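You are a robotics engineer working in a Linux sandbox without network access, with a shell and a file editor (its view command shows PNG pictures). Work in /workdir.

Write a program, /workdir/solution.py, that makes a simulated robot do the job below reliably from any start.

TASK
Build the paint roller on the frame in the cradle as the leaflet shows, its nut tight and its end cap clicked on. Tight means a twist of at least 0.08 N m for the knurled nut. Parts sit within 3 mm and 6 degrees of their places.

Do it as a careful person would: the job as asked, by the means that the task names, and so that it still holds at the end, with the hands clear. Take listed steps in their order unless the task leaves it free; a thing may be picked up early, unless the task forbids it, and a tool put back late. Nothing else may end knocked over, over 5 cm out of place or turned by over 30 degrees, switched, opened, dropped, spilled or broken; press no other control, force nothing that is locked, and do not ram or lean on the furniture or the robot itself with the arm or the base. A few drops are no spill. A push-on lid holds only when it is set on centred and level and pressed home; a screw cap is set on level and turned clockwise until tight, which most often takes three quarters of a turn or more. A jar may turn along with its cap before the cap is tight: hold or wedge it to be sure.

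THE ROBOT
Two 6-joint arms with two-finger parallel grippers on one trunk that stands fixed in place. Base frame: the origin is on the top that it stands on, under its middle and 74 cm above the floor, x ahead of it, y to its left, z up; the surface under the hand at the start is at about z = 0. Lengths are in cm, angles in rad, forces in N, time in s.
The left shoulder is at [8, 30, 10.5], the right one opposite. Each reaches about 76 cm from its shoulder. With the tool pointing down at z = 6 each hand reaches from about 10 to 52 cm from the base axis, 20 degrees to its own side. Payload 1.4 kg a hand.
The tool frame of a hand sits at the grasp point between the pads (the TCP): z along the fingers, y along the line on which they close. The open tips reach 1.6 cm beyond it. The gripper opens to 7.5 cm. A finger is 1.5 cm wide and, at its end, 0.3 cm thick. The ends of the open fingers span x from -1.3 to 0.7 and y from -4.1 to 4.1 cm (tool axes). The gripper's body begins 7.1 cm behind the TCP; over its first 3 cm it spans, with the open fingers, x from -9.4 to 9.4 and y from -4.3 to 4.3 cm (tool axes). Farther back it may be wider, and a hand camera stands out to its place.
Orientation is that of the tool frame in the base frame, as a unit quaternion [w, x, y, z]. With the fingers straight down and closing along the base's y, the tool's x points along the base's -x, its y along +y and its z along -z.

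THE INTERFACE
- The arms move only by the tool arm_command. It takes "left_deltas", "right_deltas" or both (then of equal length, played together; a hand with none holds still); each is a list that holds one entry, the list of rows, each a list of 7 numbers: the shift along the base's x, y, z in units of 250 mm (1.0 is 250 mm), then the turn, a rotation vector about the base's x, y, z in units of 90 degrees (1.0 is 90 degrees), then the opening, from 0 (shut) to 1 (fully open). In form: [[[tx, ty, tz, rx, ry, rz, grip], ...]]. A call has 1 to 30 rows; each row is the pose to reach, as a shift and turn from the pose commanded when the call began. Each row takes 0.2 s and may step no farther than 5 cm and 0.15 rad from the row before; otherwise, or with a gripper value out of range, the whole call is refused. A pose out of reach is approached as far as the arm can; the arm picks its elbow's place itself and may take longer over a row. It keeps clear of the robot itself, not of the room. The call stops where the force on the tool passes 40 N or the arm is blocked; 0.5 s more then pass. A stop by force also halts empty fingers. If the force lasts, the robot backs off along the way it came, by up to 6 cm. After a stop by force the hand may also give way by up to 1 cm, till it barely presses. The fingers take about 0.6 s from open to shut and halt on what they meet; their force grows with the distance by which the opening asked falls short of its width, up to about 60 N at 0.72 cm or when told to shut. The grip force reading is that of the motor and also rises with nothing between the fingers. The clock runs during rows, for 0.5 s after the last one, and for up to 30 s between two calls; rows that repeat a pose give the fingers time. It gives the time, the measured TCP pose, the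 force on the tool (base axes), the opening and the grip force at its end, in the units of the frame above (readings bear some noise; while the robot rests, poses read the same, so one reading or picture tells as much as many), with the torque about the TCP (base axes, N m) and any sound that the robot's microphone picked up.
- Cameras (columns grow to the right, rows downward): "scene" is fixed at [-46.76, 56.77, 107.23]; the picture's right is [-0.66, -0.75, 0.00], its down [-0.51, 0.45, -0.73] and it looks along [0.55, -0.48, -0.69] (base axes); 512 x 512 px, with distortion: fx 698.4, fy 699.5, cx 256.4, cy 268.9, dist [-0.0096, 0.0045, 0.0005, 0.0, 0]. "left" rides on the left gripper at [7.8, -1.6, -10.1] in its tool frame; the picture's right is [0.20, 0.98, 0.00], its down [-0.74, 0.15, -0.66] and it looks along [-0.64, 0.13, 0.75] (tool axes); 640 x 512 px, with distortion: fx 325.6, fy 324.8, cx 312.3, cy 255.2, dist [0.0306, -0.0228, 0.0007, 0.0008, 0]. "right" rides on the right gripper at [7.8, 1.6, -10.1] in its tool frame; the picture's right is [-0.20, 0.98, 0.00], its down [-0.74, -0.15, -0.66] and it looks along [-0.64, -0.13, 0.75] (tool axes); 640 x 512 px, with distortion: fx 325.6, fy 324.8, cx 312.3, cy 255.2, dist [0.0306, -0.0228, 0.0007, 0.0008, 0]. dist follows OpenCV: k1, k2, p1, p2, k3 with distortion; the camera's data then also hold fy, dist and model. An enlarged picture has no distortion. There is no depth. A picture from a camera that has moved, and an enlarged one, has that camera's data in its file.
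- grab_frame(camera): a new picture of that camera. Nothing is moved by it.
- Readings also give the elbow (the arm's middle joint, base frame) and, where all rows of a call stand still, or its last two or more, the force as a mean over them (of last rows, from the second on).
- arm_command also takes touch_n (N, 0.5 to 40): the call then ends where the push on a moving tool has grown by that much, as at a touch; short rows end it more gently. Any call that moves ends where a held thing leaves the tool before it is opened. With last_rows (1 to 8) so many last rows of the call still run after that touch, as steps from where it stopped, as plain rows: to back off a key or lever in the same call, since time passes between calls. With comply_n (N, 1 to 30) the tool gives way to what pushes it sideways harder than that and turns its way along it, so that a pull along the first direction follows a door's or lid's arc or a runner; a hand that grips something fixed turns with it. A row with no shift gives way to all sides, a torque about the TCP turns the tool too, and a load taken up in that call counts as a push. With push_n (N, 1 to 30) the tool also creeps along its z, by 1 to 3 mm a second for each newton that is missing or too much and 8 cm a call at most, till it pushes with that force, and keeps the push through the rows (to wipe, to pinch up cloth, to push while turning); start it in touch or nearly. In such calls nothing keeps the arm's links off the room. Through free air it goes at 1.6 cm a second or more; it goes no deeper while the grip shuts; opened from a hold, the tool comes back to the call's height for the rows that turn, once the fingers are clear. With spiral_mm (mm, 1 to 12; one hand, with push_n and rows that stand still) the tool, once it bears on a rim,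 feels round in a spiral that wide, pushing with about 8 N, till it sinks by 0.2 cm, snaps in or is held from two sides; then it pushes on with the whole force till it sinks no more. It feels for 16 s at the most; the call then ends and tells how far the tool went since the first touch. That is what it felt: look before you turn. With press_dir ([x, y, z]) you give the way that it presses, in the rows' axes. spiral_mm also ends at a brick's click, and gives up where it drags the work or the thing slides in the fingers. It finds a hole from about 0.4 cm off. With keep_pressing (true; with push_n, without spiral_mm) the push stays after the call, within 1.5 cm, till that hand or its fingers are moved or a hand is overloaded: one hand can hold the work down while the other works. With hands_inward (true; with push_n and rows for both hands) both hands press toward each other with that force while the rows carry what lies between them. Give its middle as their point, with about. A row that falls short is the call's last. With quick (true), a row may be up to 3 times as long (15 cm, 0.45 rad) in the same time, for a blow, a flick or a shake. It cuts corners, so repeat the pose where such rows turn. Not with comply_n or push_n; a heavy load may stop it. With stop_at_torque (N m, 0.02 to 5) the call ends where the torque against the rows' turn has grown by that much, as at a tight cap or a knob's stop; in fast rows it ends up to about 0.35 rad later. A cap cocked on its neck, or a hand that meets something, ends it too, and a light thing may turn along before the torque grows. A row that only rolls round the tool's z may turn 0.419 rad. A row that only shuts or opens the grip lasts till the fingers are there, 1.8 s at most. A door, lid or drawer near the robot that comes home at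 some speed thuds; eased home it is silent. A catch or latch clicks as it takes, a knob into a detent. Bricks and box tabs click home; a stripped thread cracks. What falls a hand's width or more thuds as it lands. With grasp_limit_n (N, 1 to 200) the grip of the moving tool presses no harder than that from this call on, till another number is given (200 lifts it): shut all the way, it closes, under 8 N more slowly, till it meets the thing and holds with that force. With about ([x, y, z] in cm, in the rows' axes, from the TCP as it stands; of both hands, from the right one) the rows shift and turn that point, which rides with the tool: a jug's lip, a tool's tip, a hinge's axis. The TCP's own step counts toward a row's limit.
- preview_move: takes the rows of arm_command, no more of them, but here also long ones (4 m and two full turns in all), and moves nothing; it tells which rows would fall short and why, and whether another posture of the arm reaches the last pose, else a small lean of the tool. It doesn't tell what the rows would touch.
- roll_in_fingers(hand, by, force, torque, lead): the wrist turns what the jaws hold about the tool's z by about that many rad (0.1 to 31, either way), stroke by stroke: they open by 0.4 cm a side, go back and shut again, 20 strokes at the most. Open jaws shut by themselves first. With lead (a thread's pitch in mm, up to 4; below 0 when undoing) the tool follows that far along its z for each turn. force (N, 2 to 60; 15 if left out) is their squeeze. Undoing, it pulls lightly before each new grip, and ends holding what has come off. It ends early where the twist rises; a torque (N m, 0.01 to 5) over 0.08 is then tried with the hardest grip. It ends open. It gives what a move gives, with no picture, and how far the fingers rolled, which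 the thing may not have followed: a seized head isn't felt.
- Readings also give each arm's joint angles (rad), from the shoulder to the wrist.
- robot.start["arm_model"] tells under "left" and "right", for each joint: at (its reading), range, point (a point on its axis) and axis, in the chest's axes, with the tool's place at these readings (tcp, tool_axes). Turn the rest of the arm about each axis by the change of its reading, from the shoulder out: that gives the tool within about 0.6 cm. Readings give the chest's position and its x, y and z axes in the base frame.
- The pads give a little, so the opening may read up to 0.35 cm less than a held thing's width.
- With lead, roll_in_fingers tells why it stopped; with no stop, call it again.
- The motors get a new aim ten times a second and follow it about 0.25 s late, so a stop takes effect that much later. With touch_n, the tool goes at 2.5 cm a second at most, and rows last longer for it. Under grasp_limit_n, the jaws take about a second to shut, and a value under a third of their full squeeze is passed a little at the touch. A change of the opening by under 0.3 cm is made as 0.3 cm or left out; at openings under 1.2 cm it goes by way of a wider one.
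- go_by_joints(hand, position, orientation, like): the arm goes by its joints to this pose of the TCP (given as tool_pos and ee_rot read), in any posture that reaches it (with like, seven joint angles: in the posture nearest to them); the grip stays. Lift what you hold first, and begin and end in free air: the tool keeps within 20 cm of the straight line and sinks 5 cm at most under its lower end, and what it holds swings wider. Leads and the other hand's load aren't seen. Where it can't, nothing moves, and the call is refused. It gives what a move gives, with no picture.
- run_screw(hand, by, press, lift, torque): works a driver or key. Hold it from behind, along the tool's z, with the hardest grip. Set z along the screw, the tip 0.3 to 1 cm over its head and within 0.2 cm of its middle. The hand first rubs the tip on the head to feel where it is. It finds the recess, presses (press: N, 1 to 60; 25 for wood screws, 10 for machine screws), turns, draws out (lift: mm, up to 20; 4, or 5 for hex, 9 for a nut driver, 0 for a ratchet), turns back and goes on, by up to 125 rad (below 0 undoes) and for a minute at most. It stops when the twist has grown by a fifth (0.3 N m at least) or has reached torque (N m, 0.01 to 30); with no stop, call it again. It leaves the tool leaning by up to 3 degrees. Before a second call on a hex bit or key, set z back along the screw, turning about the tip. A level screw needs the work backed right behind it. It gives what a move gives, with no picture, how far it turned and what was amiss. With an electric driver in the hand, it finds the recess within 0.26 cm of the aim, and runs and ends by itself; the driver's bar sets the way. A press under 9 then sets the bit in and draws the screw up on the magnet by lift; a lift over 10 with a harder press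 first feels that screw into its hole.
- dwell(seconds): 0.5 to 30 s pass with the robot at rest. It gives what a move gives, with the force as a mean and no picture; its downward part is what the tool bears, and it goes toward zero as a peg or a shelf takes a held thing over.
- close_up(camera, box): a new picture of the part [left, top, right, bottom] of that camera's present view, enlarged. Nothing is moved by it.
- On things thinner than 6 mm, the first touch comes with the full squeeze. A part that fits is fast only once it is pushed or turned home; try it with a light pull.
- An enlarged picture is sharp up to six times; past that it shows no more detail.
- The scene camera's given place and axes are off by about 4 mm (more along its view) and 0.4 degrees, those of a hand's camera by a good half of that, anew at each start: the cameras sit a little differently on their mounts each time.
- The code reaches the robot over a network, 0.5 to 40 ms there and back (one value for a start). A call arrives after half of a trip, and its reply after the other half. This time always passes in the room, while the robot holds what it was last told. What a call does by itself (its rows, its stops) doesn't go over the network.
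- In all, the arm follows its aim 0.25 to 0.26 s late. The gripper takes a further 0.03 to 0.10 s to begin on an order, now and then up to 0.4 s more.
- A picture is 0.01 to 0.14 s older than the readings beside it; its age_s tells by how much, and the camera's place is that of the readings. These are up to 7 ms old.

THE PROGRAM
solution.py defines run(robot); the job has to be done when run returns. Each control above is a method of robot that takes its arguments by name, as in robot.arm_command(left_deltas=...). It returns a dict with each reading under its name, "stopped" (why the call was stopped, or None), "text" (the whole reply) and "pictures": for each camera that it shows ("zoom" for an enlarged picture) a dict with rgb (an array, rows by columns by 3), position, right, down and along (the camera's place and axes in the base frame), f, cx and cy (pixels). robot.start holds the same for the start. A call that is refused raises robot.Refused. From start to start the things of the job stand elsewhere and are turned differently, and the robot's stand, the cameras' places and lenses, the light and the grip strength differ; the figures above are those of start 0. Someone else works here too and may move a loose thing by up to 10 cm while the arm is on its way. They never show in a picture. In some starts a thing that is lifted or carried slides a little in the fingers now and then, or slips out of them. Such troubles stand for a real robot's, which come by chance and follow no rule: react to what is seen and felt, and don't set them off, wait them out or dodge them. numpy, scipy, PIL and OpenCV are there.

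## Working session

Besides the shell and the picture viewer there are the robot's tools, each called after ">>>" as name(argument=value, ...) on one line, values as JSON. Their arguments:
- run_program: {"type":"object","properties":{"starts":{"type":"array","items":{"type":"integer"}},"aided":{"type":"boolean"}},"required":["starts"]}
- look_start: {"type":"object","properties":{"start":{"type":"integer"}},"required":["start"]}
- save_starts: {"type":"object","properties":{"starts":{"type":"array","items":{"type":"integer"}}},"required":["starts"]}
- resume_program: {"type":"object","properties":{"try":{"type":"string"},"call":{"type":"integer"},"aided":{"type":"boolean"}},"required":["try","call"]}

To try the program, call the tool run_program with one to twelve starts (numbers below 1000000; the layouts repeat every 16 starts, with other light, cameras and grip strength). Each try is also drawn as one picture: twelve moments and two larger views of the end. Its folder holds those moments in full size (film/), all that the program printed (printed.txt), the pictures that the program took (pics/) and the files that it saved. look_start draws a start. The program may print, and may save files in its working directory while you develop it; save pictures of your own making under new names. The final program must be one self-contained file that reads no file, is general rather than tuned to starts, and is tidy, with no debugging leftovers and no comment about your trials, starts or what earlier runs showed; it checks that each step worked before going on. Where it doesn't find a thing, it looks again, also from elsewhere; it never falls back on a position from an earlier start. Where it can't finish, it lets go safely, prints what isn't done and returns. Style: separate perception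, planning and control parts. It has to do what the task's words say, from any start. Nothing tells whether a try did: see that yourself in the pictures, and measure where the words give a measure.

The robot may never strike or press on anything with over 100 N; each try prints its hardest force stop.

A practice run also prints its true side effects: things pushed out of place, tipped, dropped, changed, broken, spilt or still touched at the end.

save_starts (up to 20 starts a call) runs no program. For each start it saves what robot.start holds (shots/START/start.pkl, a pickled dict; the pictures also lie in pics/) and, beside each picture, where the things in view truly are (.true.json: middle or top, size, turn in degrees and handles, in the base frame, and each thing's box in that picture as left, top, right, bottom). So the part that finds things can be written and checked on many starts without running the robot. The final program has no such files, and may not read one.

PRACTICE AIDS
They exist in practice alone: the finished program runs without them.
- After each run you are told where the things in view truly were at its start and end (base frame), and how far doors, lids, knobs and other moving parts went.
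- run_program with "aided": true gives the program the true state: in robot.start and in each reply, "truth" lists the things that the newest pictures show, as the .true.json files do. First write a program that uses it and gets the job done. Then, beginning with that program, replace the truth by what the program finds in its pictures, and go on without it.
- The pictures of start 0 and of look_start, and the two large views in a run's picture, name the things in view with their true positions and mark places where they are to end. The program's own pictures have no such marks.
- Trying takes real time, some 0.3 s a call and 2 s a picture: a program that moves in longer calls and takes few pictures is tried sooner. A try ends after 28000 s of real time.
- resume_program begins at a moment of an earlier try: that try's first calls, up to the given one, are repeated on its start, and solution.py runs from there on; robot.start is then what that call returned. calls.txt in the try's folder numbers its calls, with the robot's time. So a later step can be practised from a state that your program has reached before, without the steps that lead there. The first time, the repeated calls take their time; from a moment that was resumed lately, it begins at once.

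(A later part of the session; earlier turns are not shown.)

```bash
cd /workdir; ls dev runs; wc -l dev/*.py; cat dev/p0_geometry.py dev/p1_kin.py
```

```text
dev:
base0.py
build.py
c1.py
c2.py
cmp.py
db.py
dv.py
f2.py
k1.py
mont.py
p0_geometry.py
p1_kin.py
p2_vision.py
p3_models.py
p5_control.py
p6_planning.py
r.py
s1.py
show.py
t1.py
t2.py

runs:
002_start1
002_start2
003_start0
004_start1
004_start14
004_start7
005_start7
006_start7
007_start1
008_start7
009_start7
010_start7
011_start7
012_start7
   33 dev/base0.py
    5 dev/build.py
   41 dev/c1.py
   41 dev/c2.py
   11 dev/cmp.py
   17 dev/db.py
   70 dev/dv.py
   37 dev/f2.py
   39 dev/k1.py
   14 dev/mont.py
  160 dev/p0_geometry.py
   58 dev/p1_kin.py
  216 dev/p2_vision.py
   86 dev/p3_models.py
  192 dev/p5_control.py
   70 dev/p6_planning.py
   20 dev/r.py
   21 dev/s1.py
   19 dev/show.py
   75 dev/t1.py
  139 dev/t2.py
 1364 total
import math

import cv2
import numpy as np
from scipy.spatial import ConvexHull
from scipy.spatial.transform import Rotation

# ======================================================================================
# Geometry.  Lengths are in cm, angles in rad, poses are 4 x 4 matrices.
# ======================================================================================

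DEG = math.pi / 180
EX, EY, EZ = np.eye(3)


def pose(position=(0, 0, 0), rotation=None):
    matrix = np.eye(4)
    matrix[:3, 3] = position
    if rotation is not None:
        matrix[:3, :3] = rotation
    return matrix


def turn(vector):
    return cv2.Rodrigues(np.asarray(vector, float))[0]


def turn_vector(rotation):
    return Rotation.from_matrix(rotation).as_rotvec()


def turn_onto(a, b):
    """The shortest rotation that takes direction a to direction b."""
    axis = np.cross(a, b)
    return turn(unit(axis) * math.atan2(np.linalg.norm(axis), np.dot(a, b)))


def twist(x):
    """The pose of six numbers: a shift and a rotation vector."""
    return pose(x[:3], turn(x[3:]))


def untwist(matrix):
    return np.r_[matrix[:3, 3], turn_vector(matrix[:3, :3])]


def inverse(matrix):
    return pose(-matrix[:3, :3].T @ matrix[:3, 3], matrix[:3, :3].T)


def carry(matrix, points):
    return np.asarray(points, float) @ matrix[:3, :3].T + matrix[:3, 3]


def carry_twists(matrix, twists):
    """Twists, as columns, given anew in the frame in which theirs has this pose."""
    turns = matrix[:3, :3] @ twists[3:]
    return np.vstack([matrix[:3, :3] @ twists[:3] + np.cross(matrix[:3, 3], turns.T).T, turns])


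def unit(vectors):
    vectors = np.asarray(vectors, float)
    return vectors / np.maximum(np.linalg.norm(vectors, axis=-1, keepdims=True), 1e-12)


def angle_between(a, b):
    return math.atan2(np.linalg.norm(np.cross(a, b)), np.dot(a, b))


def ring(radius, height, count):
    a = (np.arange(count) + 0.5) * 2 * math.pi / count
    return np.c_[radius * np.cos(a), radius * np.sin(a), np.full(count, float(height))]


class Hull:
    """A convex solid."""

    def __init__(self, corners):
        self.corners = np.asarray(corners, float)
        planes = ConvexHull(self.corners).equations
        _, distinct = np.unique(planes.round(5), axis=0, return_index=True)
        self.normals, self.offsets = planes[distinct, :3], planes[distinct, 3]

    def clearance(self, points):
        """About how far outside the points lie; below zero inside."""
        return (points @ self.normals.T + self.offsets).max(-1)

    def hides(self, eye, points, margin):
        """Which sight lines from the eye pass through the solid, grown by the margin."""
        start = self.normals @ eye + self.offsets - margin
        rate = (points - eye) @ self.normals.T
        crossing = -start / np.where(np.abs(rate) < 1e-9, 1e-9, rate)
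        enter = np.where(rate < 0, crossing, 0).max(1)
        leave = np.where(rate >= 0, crossing, 1).min(1)
        return np.maximum(enter, 0) < np.minimum(leave, 1)


class Shape:
    """A rigid thing as the edges that a camera sees of it and the solids that hide them."""

    def __init__(self):
        self.solids, self.lines, self.circles, self.cones = [], [], [], []

    def box(self, xs, ys, zs):
        self.solids.append(Hull([[x, y, z] for x in xs for y in ys for z in zs]))
        self.lines += [((xs[0], y, z), (xs[1], y, z)) for y in ys for z in zs]
        self.lines += [((x, ys[0], z), (x, ys[1], z)) for x in xs for z in zs]
        self.lines += [((x, y, zs[0]), (x, y, zs[1])) for x in xs for y in ys]
        return self

    def solid(self, corners, lines=()):
        """A convex body; lines lists the pairs of its corners that edges join."""
        self.solids.append(Hull(corners))
        self.lines += [(corners[a], corners[b]) for a, b in lines]
        return self

    def lathe(self, profile, origin=(0, 0, 0), axis=EZ, rims=None):
        """A convex body of revolution from (radius, height) pairs; rims picks its sharp ones."""
        frame = pose(origin, turn_onto(EZ, unit(axis)))
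        self.solids.append(Hull(carry(frame, np.vstack([ring(r, h, 24) for r, h in profile]))))
        self.cones += [(frame, a, b) for a, b in zip(profile, profile[1:])]
        self.circles += [(frame, *profile[i]) for i in (range(len(profile)) if rims is None else rims)]
        return self

    def circle(self, radius, height):
        self.circles.append((np.eye(4), radius, height))
        return self

    def limbs(self, eye):
        """The straight outlines of the round bodies, as seen from the eye."""
        for frame, (r0, h0), (r1, h1) in self.cones:
            x, y, z = carry(inverse(frame), eye)
            cosine = (r0 + (r1 - r0) * (z - h0) / (h1 - h0)) / max(math.hypot(x, y), 1e-6)
            if abs(cosine) < 1:
                for side in (-1, 1):
                    a = math.atan2(y, x) + side * math.acos(cosine)
                    yield carry(frame, [[r * math.cos(a), r * math.sin(a), h] for r, h in ((r0, h0), (r1, h1))])

    def edges(self, eye, step):
        """Points on the visible edges, about one step apart, and the edges' directions there."""
        points, tangents = [], []
        for a, b in self.lines + list(self.limbs(eye)):
            span = np.subtract(b, a)
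            count = round(np.linalg.norm(span) / step)
            if count:
                points.append(a + np.outer((np.arange(count) + 0.5) / count, span))
                tangents.append(np.tile(unit(span), (count, 1)))
        for frame, radius, height in self.circles:
            around = ring(radius, height, max(10, int(2 * math.pi * radius / step)))
            points.append(carry(frame, around))
            tangents.append(unit(np.cross(EZ, around)) @ frame[:3, :3].T)
        points, tangents = np.vstack(points), np.vstack(tangents)
        seen = ~self.hides(eye, points, -0.008)
        return points[seen], tangents[seen]

    def hides(self, eye, points, margin):
        hidden = np.zeros(len(points), bool)
        for solid in self.solids:
            hidden |= solid.hides(eye, points, margin)
        return hidden


class Chain:
    """An arm's joints, from the model that the robot gives."""

    def __init__(self, model, chest):
        self.real = [i for i, axis in enumerate(model["axis"]) if np.linalg.norm(axis) > 0.5]
        self.axes = unit(np.array(model["axis"])[self.real]) @ chest[:3, :3].T
        self.points = carry(chest, np.array(model["point"])[self.real])
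        self.home = np.array(model["at"])[self.real]
        self.limits = np.array(model["range"])[self.real]
        self.tool = chest @ pose(model["tcp"], Rotation.from_matrix(np.transpose(model["tool_axes"])).as_matrix())
        self.foot = self.points[0, :2]

    def forward(self, angles):
        """The tool's pose, and each joint's axis and a point on it."""
        moved, axes, points = np.eye(4), [], []
        for axis, point, angle in zip(self.axes, self.points, angles - self.home):
            axes.append(moved[:3, :3] @ axis)
            points.append(carry(moved, point))
            rotation = turn(axis * angle)
            moved = moved @ pose(point - rotation @ point, rotation)
        return moved @ self.tool, np.array(axes), np.array(points)

    def jacobian(self, angles):
        """The tool's pose, and its twist in its own axes per radian of each joint."""
        tool, axes, points = self.forward(angles)
        return tool, np.c_[np.cross(axes, tool[:3, 3] - points) @ tool[:3, :3], axes @ tool[:3, :3]].T

    def solve(self, target, near=None):
        """The joint angles for a tool pose, whatever the limits; None if it is too far."""
        if near is None:
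            near = self.home.copy()
            bearing = self.bearing(target[:3, 3])
            near[0] += bearing * self.axes[0, 2]
            heading = math.atan2(-target[0, 1], target[1, 1])
            near[5] += math.remainder(heading - bearing, 2 * math.pi) * self.axes[5, 2]
        angles = np.array(near, float)
        for _ in range(20):
            tool, jacobian = self.jacobian(angles)
            miss = untwist(inverse(tool) @ target)
            if np.abs(miss).max() < 1e-4:
                return angles
            step = np.linalg.lstsq(jacobian, miss, rcond=None)[0]
            angles += step / max(1.0, np.abs(step).max() / 0.5)
        return None

    def margin(self, angles):
        """How far the joint nearest to its limit is from it."""
        if angles is None:
            return -math.pi
        return min((angles - self.limits[:, 0]).min(), (self.limits[:, 1] - angles).min())

    def limited(self, angles, margin=0.01):
        return np.clip(angles, self.limits[:, 0] + margin, self.limits[:, 1] - margin)

    def bearing(self, point):
        return math.atan2(point[1] - self.foot[1], point[0] - self.foot[0])
```

```bash
cd /workdir; cat dev/p2_vision.py dev/p3_models.py
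```

```text
# ======================================================================================
# Perception: pictures and the fitting of shapes to them
# ======================================================================================

class View:
    """One picture with its lens; camera is the pose that the robot gave for it."""

    ORIENTATIONS = 8

    def __init__(self, picture):
        self.rgb = np.asarray(picture["rgb"], np.float32)
        self.size = np.array(self.rgb.shape[1::-1])
        axes = np.array([picture["right"], picture["down"], picture["along"]], float).T
        self.camera = pose(picture["position"], Rotation.from_matrix(axes).as_matrix())
        self.focal = np.array([picture["f"], picture.get("fy", picture["f"])], float)
        self.centre = np.array([picture["cx"], picture["cy"]], float)
        self.distortion = np.asarray(picture.get("dist", np.zeros(5)), float)
        self.smooth = cv2.GaussianBlur(self.rgb, (0, 0), 0.7)
        self.covers = []
        self._edge_maps = {}

    def pixels(self, points):
        """Where points, given in the camera's frame, show."""
        flat = points[..., :2] / np.maximum(points[..., 2:], 0.1)
        return self._distorted(flat) * self.focal + self.centre

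    def rays(self, pixels):
        """The sight lines of pixels in the camera's frame, at a depth of one."""
        seen = (np.asarray(pixels, float) - self.centre) / self.focal
        flat = seen
        for _ in range(3):
            flat = seen - (self._distorted(flat) - flat)
        return np.concatenate([flat, np.ones_like(flat[..., :1])], -1)

    def _distorted(self, flat):
        k1, k2, p1, p2, _ = self.distortion
        x, y = flat[..., 0], flat[..., 1]
        r2 = np.minimum(x * x + y * y, 2.0)
        gain = 1 + k1 * r2 + k2 * r2 * r2
        return np.stack([x * gain + 2 * p1 * x * y + p2 * (r2 + 2 * x * x),
                         y * gain + 2 * p2 * x * y + p1 * (r2 + 2 * y * y)], -1)

    def shows(self, pixels, margin=0):
        return ((pixels >= margin) & (pixels <= self.size - 1 - margin)).all(-1)

    def box_around(self, point, width):
        """The square of pixels that spans so many cm around a point in the camera's frame."""
        side = np.clip(round(width * self.focal[0] / max(point[2], 1)), 64, self.size.min())
        corner = np.clip(np.round(self.pixels(point) - side / 2), 0, self.size - side)
        return [*corner, *(corner + side)]

    def read(self, image, pixels):
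        """The image's values at a two-dimensional array of pixels."""
        pixels = np.asarray(pixels, np.float32)
        return cv2.remap(image, pixels[..., 0], pixels[..., 1], cv2.INTER_LINEAR, borderMode=cv2.BORDER_REPLICATE)

    def edge_map(self, blur):
        """Per direction, how near each pixel is to an edge that runs across that direction."""
        if blur not in self._edge_maps:
            dx, dy = (cv2.Sobel(self.smooth, cv2.CV_32F, *order) / 8 for order in ((1, 0), (0, 1)))
            xx, yy, xy = (dx * dx).sum(2), (dy * dy).sum(2), (dx * dy).sum(2)
            strength = np.sqrt(np.hypot(xx - yy, 2 * xy))
            strength = strength / (cv2.GaussianBlur(strength, (0, 0), 3) + 3 * np.median(strength) + 1)
            direction = np.arctan2(2 * xy, xx - yy)
            layers = []
            for k in range(self.ORIENTATIONS):
                agreement = np.maximum(np.cos(direction - 2 * math.pi * k / self.ORIENTATIONS), 0) ** 3
                layer = np.minimum(strength, 1) * agreement
                layer = cv2.dilate(layer, cv2.getStructuringElement(cv2.MORPH_ELLIPSE, (int(blur) // 2 * 2 + 1,) * 2))
                layers.append(cv2.GaussianBlur(layer, (0, 0), blur / 2))
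            self._edge_maps[blur] = np.stack(layers)
        return self._edge_maps[blur]

    def nearest_edges(self, pixels, normals, reach):
        """Along each normal, the distance to the likeliest edge and that edge's contrast."""
        spacing = 0.5 if reach < 8 else 1.0
        along = np.arange(-reach - 1.5, reach + 1.51, spacing)
        line = pixels[:, None] + along[None, :, None] * normals[:, None]
        sideways = normals[:, None, ::-1] * [1, -1]
        profile = sum(self.read(self.smooth, line + k * sideways) for k in (-1.5, 0, 1.5)) / 3
        lag = int(1 / spacing)
        slope = np.linalg.norm(profile[:, 2 * lag:] - profile[:, :-2 * lag], axis=2) / 2
        along = along[lag:-lag]
        before, here, after = slope[:, :-2], slope[:, 1:-1], slope[:, 2:]
        merit = np.sqrt(here) * np.exp(-(along[1:-1] / reach) ** 2) * ((here >= before) & (here > after))
        rows, best = np.arange(len(pixels)), merit.argmax(1)
        before, here, after = before[rows, best], here[rows, best], after[rows, best]
        fraction = np.clip((after - before) / np.maximum(2 * (2 * here - before - after), 1e-6), -0.5, 0.5)
        return along[1:-1][best] + fraction * spacing, here * (merit[rows, best] > 0)


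class Outline:
    """The edges of a shape that one view shows of it, for a pose of the shape in its camera's frame.

    covers lists (shape, pose in the camera's frame) of things that may stand in front.
    """

    def __init__(self, view, shape, placed, covers=(), spacing=5):
        self.view = view
        eye = inverse(placed)[:3, 3]
        step = spacing * max(np.linalg.norm(eye), 8) / view.focal[0]
        points, tangents = shape.edges(eye, step)
        seen = carry(placed, points)
        keep = (seen[:, 2] > 2) & view.shows(view.pixels(seen), 3)
        keep &= np.linalg.norm(np.cross(unit(points - eye), tangents), axis=1) > 0.25
        for cover, cover_placed in [*view.covers, *covers]:
            back = inverse(cover_placed)
            keep &= ~cover.hides(back[:3, 3], carry(back, seen), 0.08)
        self.points, self.tangents = points[keep], tangents[keep]

    def drawn(self, placed):
        """The points' pixels and the edges' normals in the picture."""
        pixels = self.view.pixels(carry(placed, self.points))
        ahead = self.view.pixels(carry(placed, self.points + 0.02 * self.tangents))
        return pixels, unit(ahead - pixels)[:, ::-1] * [1, -1]

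    def equations(self, placed, reach):
        """Edge misses in pixels, their change with a twist of the shape, and their weights."""
        pixels, normals = self.drawn(placed)
        miss, contrast = self.view.nearest_edges(pixels, normals, reach)
        x, y, z = carry(placed, self.points).T
        across = np.c_[normals, -(normals[:, 0] * x + normals[:, 1] * y) / z] * (self.view.focal[0] / z)[:, None]
        across = across @ placed[:3, :3]
        return miss, np.c_[across, np.cross(self.points, across)], np.clip((contrast - 1) / 4, 0, 1)

    def support(self, placed, tolerance):
        """The share of the points that lie on an edge of the picture."""
        if len(self.points) == 0:
            return 0.0
        miss, _, weight = self.equations(placed, 3 * tolerance)
        return float(np.mean((np.abs(miss) < tolerance) * np.minimum(2 * weight, 1)))


def refine(view, shape, guess, spread, reaches, covers=(), start=None):
    """Draws a shape's pose onto the edges of a picture.

    guess is the expected pose in the camera's frame; the columns of spread are twists of the
    shape of one standard deviation each.  Returns the pose and the support that it finds.
    """
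    placed = guess if start is None else start
    to_sigmas = np.linalg.pinv(spread)
    for reach in reaches:
        outline = Outline(view, shape, placed, covers)
        if len(outline.points) < 8:
            return placed, 0.0
        for _ in range(2):
            miss, jacobian, weight = outline.equations(placed, reach)
            jacobian = jacobian @ spread
            gone = to_sigmas @ untwist(inverse(guess) @ placed)
            change = np.zeros(len(gone))
            for scale in (reach / 2, reach / 3, reach / 4):
                trust = weight / (1 + ((miss - jacobian @ change) / scale) ** 2) ** 2 / scale ** 2 / 4
                normal = jacobian.T @ (jacobian * trust[:, None]) + np.eye(len(gone))
                change = np.linalg.solve(normal, jacobian.T @ (trust * miss) - gone)
            placed = placed @ twist(spread @ change)
    return placed, outline.support(placed, max(1.0, reaches[-1] / 2.5))


def search(view, shape, guess, spread, blurs, covers=(), patches=(), keep=3):
    """The few poses near the guess that best match a picture's edges, found by sampling.

    patches lists (points of the shape, image) whose values are added to the match.
    """
    outline = Outline(view, shape, guess, covers, spacing=10)
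    if len(outline.points) < 8:
        return [guess]
    normals = outline.drawn(guess)[1]
    layer = np.round(np.arctan2(normals[:, 1], normals[:, 0]) / math.pi * view.ORIENTATIONS).astype(int) % view.ORIENTATIONS
    random = np.random.default_rng(0)

    def lookup(samples, points):
        twists = samples @ spread.T
        turned = Rotation.from_rotvec(twists[:, 3:]).as_matrix()
        moved = points @ (guess[:3, :3] @ turned).transpose(0, 2, 1) + carry(guess, twists[:, :3])[:, None]
        pixels = np.clip(np.round(view.pixels(moved)), 0, view.size - 1).astype(int)
        return pixels[..., 1], pixels[..., 0]

    def merit(samples, blur):
        value = view.edge_map(blur)[(layer, *lookup(samples, outline.points))].mean(1)
        for points, image in patches:
            value += image[lookup(samples, points)].mean(1)
        return value - 0.002 * (samples ** 2).sum(1)

    samples = random.normal(size=(3000, spread.shape[1])) * 1.2
    for blur in blurs:
        best = samples[np.argsort(-merit(samples, blur))[:40]]
        parents = best[random.integers(len(best), size=(3, 800))]
        samples = np.vstack([best, parents[0] + random.uniform(0.05, 0.6, (800, 1)) * (parents[1] - parents[2])])
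    return [guess @ twist(spread @ x) for x in samples[np.argsort(-merit(samples, blurs[-1]))[:keep * 8:8]]]


def fit(view, shape, expected, spread, covers=(), patches=()):
    """A shape's pose in the base frame, found near the expected one, and its support in the picture."""
    to_camera = inverse(view.camera)
    guess, covers = to_camera @ expected, [(cover, to_camera @ placed) for cover, placed in covers]
    outline = Outline(view, shape, guess, covers, spacing=10)
    if len(outline.points) < 8:
        return expected, 0.0
    pixels = outline.drawn(guess)[0]
    doubt = math.sqrt(sum(((outline.drawn(guess @ twist(x))[0] - pixels) ** 2).mean() for x in spread.T))
    blurs = [blur for blur in (20, 12, 12, 8, 8, 5, 5) if blur < max(doubt, 6)] + [3]
    reaches = (8, 6, 4, 3.5) if view.focal[0] > 900 else (6, 4, 3, 2.5)
    fits = [refine(view, shape, guess, spread, reaches, covers, start)
            for start in search(view, shape, guess, spread, blurs, covers, patches)]
    placed, support = max(fits, key=lambda found: found[1])
    return view.camera @ placed, support


def spread_about(frame, shift, angle):
    """Twists of one standard deviation along and about the axes of a frame, given in the shape's."""
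    axes, origin = frame[:3, :3].T, frame[:3, 3]
    shifts = [np.r_[s * axis, 0, 0, 0] for s, axis in zip(np.broadcast_to(shift, 3), axes) if s]
    turns = [a * np.r_[np.cross(origin, axis), axis] for a, axis in zip(np.broadcast_to(angle, 3), axes) if a]
    return np.array(shifts + turns).T


# ======================================================================================
# Perception: what the hand, the cradle and the parts look like
# ======================================================================================

FULL_OPENING = 7.5
SPINDLE_TIP = 16.4
SHOULDER = 4.0
HANDLE = np.array([[x, y, 9.5] for x in np.arange(12.0, 22.0) for y in (-0.8, 0.8)])


def cradle_shape():
    """The cradle with the frame: the origin is on the table under the spindle, x along the handle."""
    shape = Shape().box((-2.95, 24.02), (-2.976, 2.976), (0, 1.19))
    for side in (-1, 1):
        ys = (side * 0.348, side * 1.583)
        shape.box((-1.18, 3.607), ys, (1.19, 2.985))
        shape.box((3.607, 7.779), ys, (1.19, 7.017))
        shape.box((7.779, 19.49), ys, (1.19, 2.985))
        shape.box((19.49, 21.46), (side * 1.351, side * 2.171), (8.156, 9.855))
    shape.box((19.49, 21.46), (-2.171, 2.171), (1.19, 8.156))
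    shape.box((23.035, 24.02), (-2.165, 2.165), (1.19, 9.858))
    shape.lathe([(0.79, 10.81), (1.3, 12.2), (1.3, 21.99), (0.9, 22.96)], (0, 0, 9.486), EX, rims=[0, 3])
    shape.lathe([(0.3, 7.49), (0.3, 10.81)], (0, 0, 9.486), EX, rims=[])
    return shape.lathe([(0.3, 0), (0.3, 7.67)], (4.56, 0, 2.4), (2.93, 0, 7.086), rims=[])


def hand_shape(opening):
    """The gripper in its tool frame; only the fingers' edges are drawn."""
    shape = Shape()
    tip = [(0.68, 0.012, 1.57), (-0.52, 0.012, 1.57), (0.68, 0.29, 1.57), (-0.52, 0.29, 1.57)]
    waist = [(-2.894, 0.078, -1.137), (0.68, 0.775, -1.137), (0.68, 0.078, -1.137), (-2.894, 0.5, -1.137)]
    knee = [(-4.5, 0.1, -2.7), (0.68, 1.425, -2.7), (0.68, 0.1, -2.7), (-4.5, 0.9, -2.7)]
    root = [(-9.4, 0.2, -5.2), (0.68, 2.466, -5.2), (0.68, 0.2, -5.2), (-9.4, 1.5, -5.2)]
    for side in (-1, 1):
        for corners, lines in ((tip + waist, [(0, 1), (0, 2), (1, 4), (2, 5)]), (waist + knee, [(1, 5)]),
                               (knee + root, [(1, 5)])):
            shape.solid((np.array(corners) + [0, opening / 2, 0]) * [1, side, 1], lines)
        shape.solid([[x, side * (opening / 2 + y), z] for x in (-9.4, 0.7) for y in (0.2, 3) for z in (-8.7, -5.2)])
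    shape.solid([[x, y, z] for x in (-9.5, 0.7) for y in (-4.5, 4.5) for z in (-8.7, -6.3)])
    return shape


def wrist_solids(camera):
    """What lies behind the palm: the motor, the wrist, and the camera with its stalk."""
    cube = np.array([[x, y, z] for x in (-1, 1) for y in (-1, 1) for z in (-1, 1)], float)
    back = camera[:3, 3] - camera[:3, 2]
    motor = np.vstack([ring(3.2, -8.7, 8), ring(4.5, -22, 8)]) - 4.3 * EX
    return [Hull(motor), Hull(back + 1.6 * cube @ camera[:3, :3].T), Hull(np.vstack([back + cube, cube + [-2, 0, -13]]))]


def disc(radius, bottom, top, lower_chamfer, upper_chamfer):
    """The profile of a cylinder with chamfered rims, as (radius, height) pairs."""
    profile = [(radius - lower_chamfer, bottom), (radius, bottom + lower_chamfer),
               (radius, top - upper_chamfer), (radius - upper_chamfer, top)]
    return list(dict.fromkeys(profile))


class Kind:
    """A sort of part, made of round bodies; the origin is under its middle.

    fingertips is how high above that the fingers end, and width what they then close on.
    """

    def __init__(self, name, colour, bodies, openings, fingertips, width):
        self.name, self.colour, self.fingertips, self.width = name, colour, fingertips, width
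        self.radius, self.height = np.vstack(bodies).max(0)
        self.hull = Hull(np.vstack([ring(r, h, 10) for r, h in np.vstack(bodies)]))
        self.shape = Shape()
        for profile in bodies:
            self.shape.lathe(profile)
        for radius in openings:
            self.shape.circle(radius, self.height)


COLLAR = Kind("collar", "black", [disc(0.9, 0, 0.9, 0.08, 0.08)], [0.415], 0.15, 1.8)
FLANGED_HUB = Kind("flanged hub", "white", [disc(2.4, 0, 0.4, 0.08, 0.08), disc(1.85, 0.4, 1.8, 0, 0.15)], [0.415], 0.6, 3.7)
CAGE = Kind("cage", "green", [disc(1.8, 0, 0.25, 0.08, 0), disc(1.765, 0.25, 4.55, 0, 0), disc(1.8, 4.55, 4.8, 0, 0.08)], [0.415], 1.8, 3.6)
PLAIN_HUB = Kind("plain hub", "white", [disc(1.85, 0, 1.4, 0.1, 0.2)], [0.415], 0.2, 3.7)
NUT = Kind("nut", "brass", [disc(1.235, 0, 1.1, 0.08, 0.08)], [0.43], 0.15, 2.5)
SLEEVE = Kind("sleeve", "yellow", [disc(2.8, 0, 10.2, 0.45, 0.45)], [2.0, 2.11], 4.2, 5.6)
CAP = Kind("end cap", "black", [disc(2.3, 0, 0.8, 0.08, 0.1), [(2.215, 1.05), (1.6, 1.2)]], [], 0.15, 4.6)
CRADLE = cradle_shape()
SPINDLE = Shape().lathe([(0.292, 14.0), (0.292, SPINDLE_TIP - 0.1), (0.2, SPINDLE_TIP)], rims=[0, 2])
SPINDLE.lathe([(0.302, SHOULDER), (0.302, 14.0)], rims=[])
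```

```bash
cd /workdir; cat dev/p5_control.py dev/p6_planning.py
```

```text
# ======================================================================================
# Control: the arms and their cameras
# ======================================================================================

class Link:
    """The robot's calls and its latest readings."""

    def __init__(self, robot):
        self.robot, self.reading = robot, dict(robot.start)

    def call(self, name, **arguments):
        reply = getattr(self.robot, name)(**arguments)
        self.reading.update(reply)
        return reply

    def picture(self, camera, box=None):
        if box is None:
            return View(self.call("grab_frame", camera=camera)["pictures"][camera])
        return View(self.call("close_up", camera=camera, box=[int(edge) for edge in box])["pictures"]["zoom"])


class PoseErrors:
    """Learns how an arm's true tool pose differs from the one that it reads.

    The causes are offsets of the joints, their sag under load, and the place of the arm's foot.
    """

    SIGMAS = np.r_[np.array([1.5, 0.7, 0.7, 2, 2, 2]) * DEG, np.full(3, 0.9 * DEG), 1.2, 1.2, 0.6]
    NOISE = np.r_[np.full(3, 0.1), np.full(3, 0.3 * DEG)]

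    def __init__(self, chain):
        self.chain = chain
        self.mean, self.covariance = np.zeros(len(self.SIGMAS)), np.diag(self.SIGMAS ** 2)
        self.rest, self.rest_angles = np.zeros(6), chain.home

    def _effects(self, angles):
        tool, jacobian = self.chain.jacobian(angles)
        _, axes, points = self.chain.forward(angles)
        hand = carry(tool, (-4, 0, -11))
        sag = [jacobian[:, j] * -np.cross(axes[j], hand - points[j])[2] / arm for j, arm in ((1, 35), (2, 25), (3, 10))]
        return np.c_[jacobian, np.transpose(sag), np.vstack([tool[:3, :3].T, np.zeros((3, 3))])]

    def error(self, angles):
        nearness = math.exp(-((angles - self.rest_angles) ** 2).sum())
        return twist(self._effects(angles) @ self.mean + nearness * self.rest)

    def spread(self, angles):
        """Twists of the tool of one standard deviation each."""
        effects = self._effects(angles)
        return np.linalg.cholesky(effects @ self.covariance @ effects.T + np.diag((2 * self.NOISE) ** 2))

    def learn(self, angles, error):
        effects, seen = self._effects(angles), untwist(error)
        if np.abs(angles - self.rest_angles).max() > 0.08:
            gain = self.covariance @ effects.T @ np.linalg.inv(
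                effects @ self.covariance @ effects.T + np.diag(self.NOISE ** 2))
            self.mean = self.mean + gain @ (seen - effects @ self.mean)
            self.covariance = self.covariance - gain @ effects @ self.covariance
            self.rest_angles = angles
        self.rest = seen - effects @ self.mean


class Arm:
    """One arm.  Its poses are the true ones, as far as they are known."""

    STICKING = np.array([0.1, 0.2, 0.25, 0.45, 0.4, 0.4]) * DEG
    RUN_UP = np.array([0.8, 0.7, 0.0, 0.0, 1.2, 1.2]) * DEG

    def __init__(self, link, side):
        self.link, self.side = link, side
        start = link.reading
        self.chain = Chain(start["arm_model"][side], pose(start["chest position"], np.transpose(start["chest axes"])))
        self.errors = PoseErrors(self.chain)
        self.lens = View(start["pictures"][side])
        self.mount = inverse(self.read) @ self.lens.camera
        self.grip = 1.0
        self.wound = np.zeros(6)

    def _reading(self, name):
        return np.array(self.link.reading[f"{self.side}_{name}"], float)

    @property
    def read(self):
        return pose(self._reading("tool_pos"), Rotation.from_quat(np.roll(self._reading("ee_rot"), -1)).as_matrix())

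    @property
    def angles(self):
        coarse = self._reading("joint angles")[self.chain.real]
        fine = self.chain.solve(self.read, coarse)
        return coarse if fine is None else fine

    @property
    def tool(self):
        return self.read @ self.errors.error(self.angles)

    @property
    def camera(self):
        return self.tool @ self.mount

    @property
    def opening(self):
        return float(self._reading("width"))

    @property
    def force(self):
        return self._reading("ft_force")

    def tool_at(self, angles):
        return self.chain.forward(angles)[0] @ self.errors.error(angles)

    def angles_for(self, target, near=None):
        """The joint readings that put the tool at the target; None if it is too far."""
        angles = self.chain.solve(target, near)
        for _ in range(3):
            if angles is not None:
                angles = self.chain.solve(target @ inverse(self.errors.error(angles)), angles)
        return angles

    def line(self, target, step=1.5):
        """The joint angles along the straight way to a target, eased at both ends."""
        start, path = self.tool, [self.angles]
        shift, rotation = target[:3, 3] - start[:3, 3], turn_vector(target[:3, :3] @ start[:3, :3].T)
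        for share in eased(max(np.linalg.norm(shift) / step, np.linalg.norm(rotation) / 0.06)):
            angles = self.angles_for(pose(start[:3, 3] + share * shift, turn(share * rotation) @ start[:3, :3]), path[-1])
            path.append(path[-1] if angles is None else self.chain.limited(angles))
        return path[1:]

    def follow(self, path, **options):
        """Moves through joint angles, one a row, leading each joint by what it would stick."""
        for first in range(0, len(path), 30):
            start = self.angles
            origin, before, wound, rows = self.chain.forward(start)[0], start, self.wound, []
            for angles in path[first:first + 30]:
                moving = np.abs(angles - before) > 0.04 * DEG
                wound = np.where(moving, np.sign(angles - before) * self.STICKING, wound)
                before = np.where(moving, angles, before)
                rows.append(self._row(origin, self.chain.forward(angles + wound - self.wound)[0]))
            reply = self.link.call("arm_command", **{f"{self.side}_deltas": [rows]}, **options)
            self.wound = wound
            if reply["stopped"]:
                return reply["stopped"]
        return None

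    def _row(self, origin, aim):
        rotation = turn_vector(aim[:3, :3] @ origin[:3, :3].T)
        return [*map(float, (aim[:3, 3] - origin[:3, 3]) / 25), *map(float, rotation / (90 * DEG)), self.grip]

    def move(self, target, step=1.5, **options):
        return self.follow(self.line(target, step), **options)

    def lower_to(self, target, beyond=0.0, **options):
        """Comes down on a target with a run-up that every joint makes the same way each time.

        That leaves their friction and play as before, so a miss seen at one try is gone at the next.
        """
        start = self.angles
        heights = np.r_[1.5, 1.1, 0.75, np.linspace(0.5, -beyond, 3 + round(beyond / 0.22))]
        path = [self.angles_for(pose(height * EZ) @ target, start) for height in heights]
        way = np.sign(path[-1] - path[0]) * [0, 1, 1, 1, 0, 0] + [1, 0, 0, 0, 1, 1]
        for row, share in enumerate((1.0, 0.6, 0.25)):
            path[row] = path[row] - share * way * self.RUN_UP
        rise = [start + share * (path[0] - start) for share in eased(max(2, np.abs(path[0] - start).max() / 0.04))]
        return self.follow(rise + path + path[-1:], **options)

    def settle(self, target, tolerance, tries=4):
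        """Corrects until the tool rests within the tolerance of the target."""
        for _ in range(tries):
            miss = untwist(inverse(target) @ self.tool)
            if max(np.linalg.norm(miss[:3]), 8 * np.linalg.norm(miss[3:])) < tolerance:
                return True
            self.move(target)
        return False

    def set_opening(self, opening, **options):
        self.grip = float(np.clip(opening / FULL_OPENING, 0, 1))
        self.link.call("arm_command", **{f"{self.side}_deltas": [[[0.0] * 6 + [self.grip]] * 3]}, **options)

    def look(self, centre=None, width=None):
        """A picture of the hand's camera: all of it, or so many cm around a point, enlarged."""
        box = None if centre is None else self.lens.box_around(carry(inverse(self.camera), centre), width)
        view = self.link.picture(self.side, box)
        view.camera = self.camera
        view.covers = [(hand_shape(self.opening), inverse(self.mount))]
        return view


def eased(steps):
    """Shares of a way that start and end slowly, for about that many even steps."""
    share = np.linspace(0, 1, math.ceil(1.2 * steps + 0.01) + 1)[1:]
    return share - 0.6 * np.sin(2 * math.pi * share) / (2 * math.pi)


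# ======================================================================================
# Planning: grasps and ways that keep clear of everything
# ======================================================================================

def tool_axes(heading, tilt):
    """The fingers point down, leaning by the tilt toward the heading."""
    return turn(heading * EZ) @ turn(-tilt * EY) @ np.diag([-1.0, 1.0, -1.0])


def grasp_pose(kind, foot, heading, tilt):
    """The tool's pose that has an upright part between the pads, their lowest corner at its height."""
    axes = tool_axes(heading, tilt)
    outward = np.array([math.cos(heading), math.sin(heading), 0])
    corner = foot + kind.fingertips * EZ - (0.45 if kind.height < 2 else 0.2) * outward
    return pose(corner - axes @ [0.68, 0, 1.57], axes)


def cylinder_points(radius, bottom, top, step=0.8):
    count = max(6, round(2 * math.pi * radius / step))
    sides = [ring(radius, z, count) for z in np.linspace(bottom, top, math.ceil((top - bottom) / step) + 1)]
    return np.vstack(sides + [ring(radius / 2, top, count // 2)])


class Space:
    """The room that one hand, with what it holds, has among the things around it."""

    def __init__(self, arm, points, opening, load=None):
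        self.arm, self.points = arm, points
        self.solids = hand_shape(opening).solids + wrist_solids(arm.mount) + ([load] if load else [])
        self.corners = np.vstack([solid.corners for solid in self.solids])

    def clearance(self, tool, table=True):
        near = carry(inverse(tool), self.points)
        least = min(4.0, carry(tool, self.corners)[:, 2].min()) if table else 4.0
        for solid in self.solids:
            inside = ((near > solid.corners.min(0) - least) & (near < solid.corners.max(0) + least)).all(1)
            if inside.any():
                least = min(least, solid.clearance(near[inside]).min())
        return least

    def along(self, path):
        return min(self.clearance(self.arm.tool_at(angles)) for angles in path)

    def route(self, goal):
        """Joint angles from where the arm is to the goal, over what lies between; None if there is no way."""
        start = self.arm.angles
        wanted = min(2.0, 0.8 * self.along([start, goal]))
        for height in (0, 14, 18, 22, 26, 30):
            stops = [start, self._raised(start, height), self._raised(goal, height), goal]
            path = self._through(stops)
            if self.along(path) >= wanted:
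                return path
        return None

    def _raised(self, angles, height):
        tool = self.arm.tool_at(angles)
        raised = self.arm.angles_for(pose([*tool[:2, 3], max(tool[2, 3], height)], tool[:3, :3]), angles)
        return angles if raised is None or tool[2, 3] >= height else self.arm.chain.limited(raised, 3 * DEG)

    def _through(self, stops):
        path = []
        for a, b in zip(stops, stops[1:]):
            if np.abs(b - a).max() > 1e-3:
                tools = [self.arm.tool_at(a + share * (b - a)) for share in np.linspace(0, 1, 7)]
                moves = np.array([untwist(inverse(p) @ q) for p, q in zip(tools, tools[1:])])
                steps = 6 * max(np.linalg.norm(moves[:, :3], axis=1).max() / 2.5, np.linalg.norm(moves[:, 3:], axis=1).max() / 0.085)
                path += [a + share * (b - a) for share in eased(steps)]
        return path or [stops[-1]]
```

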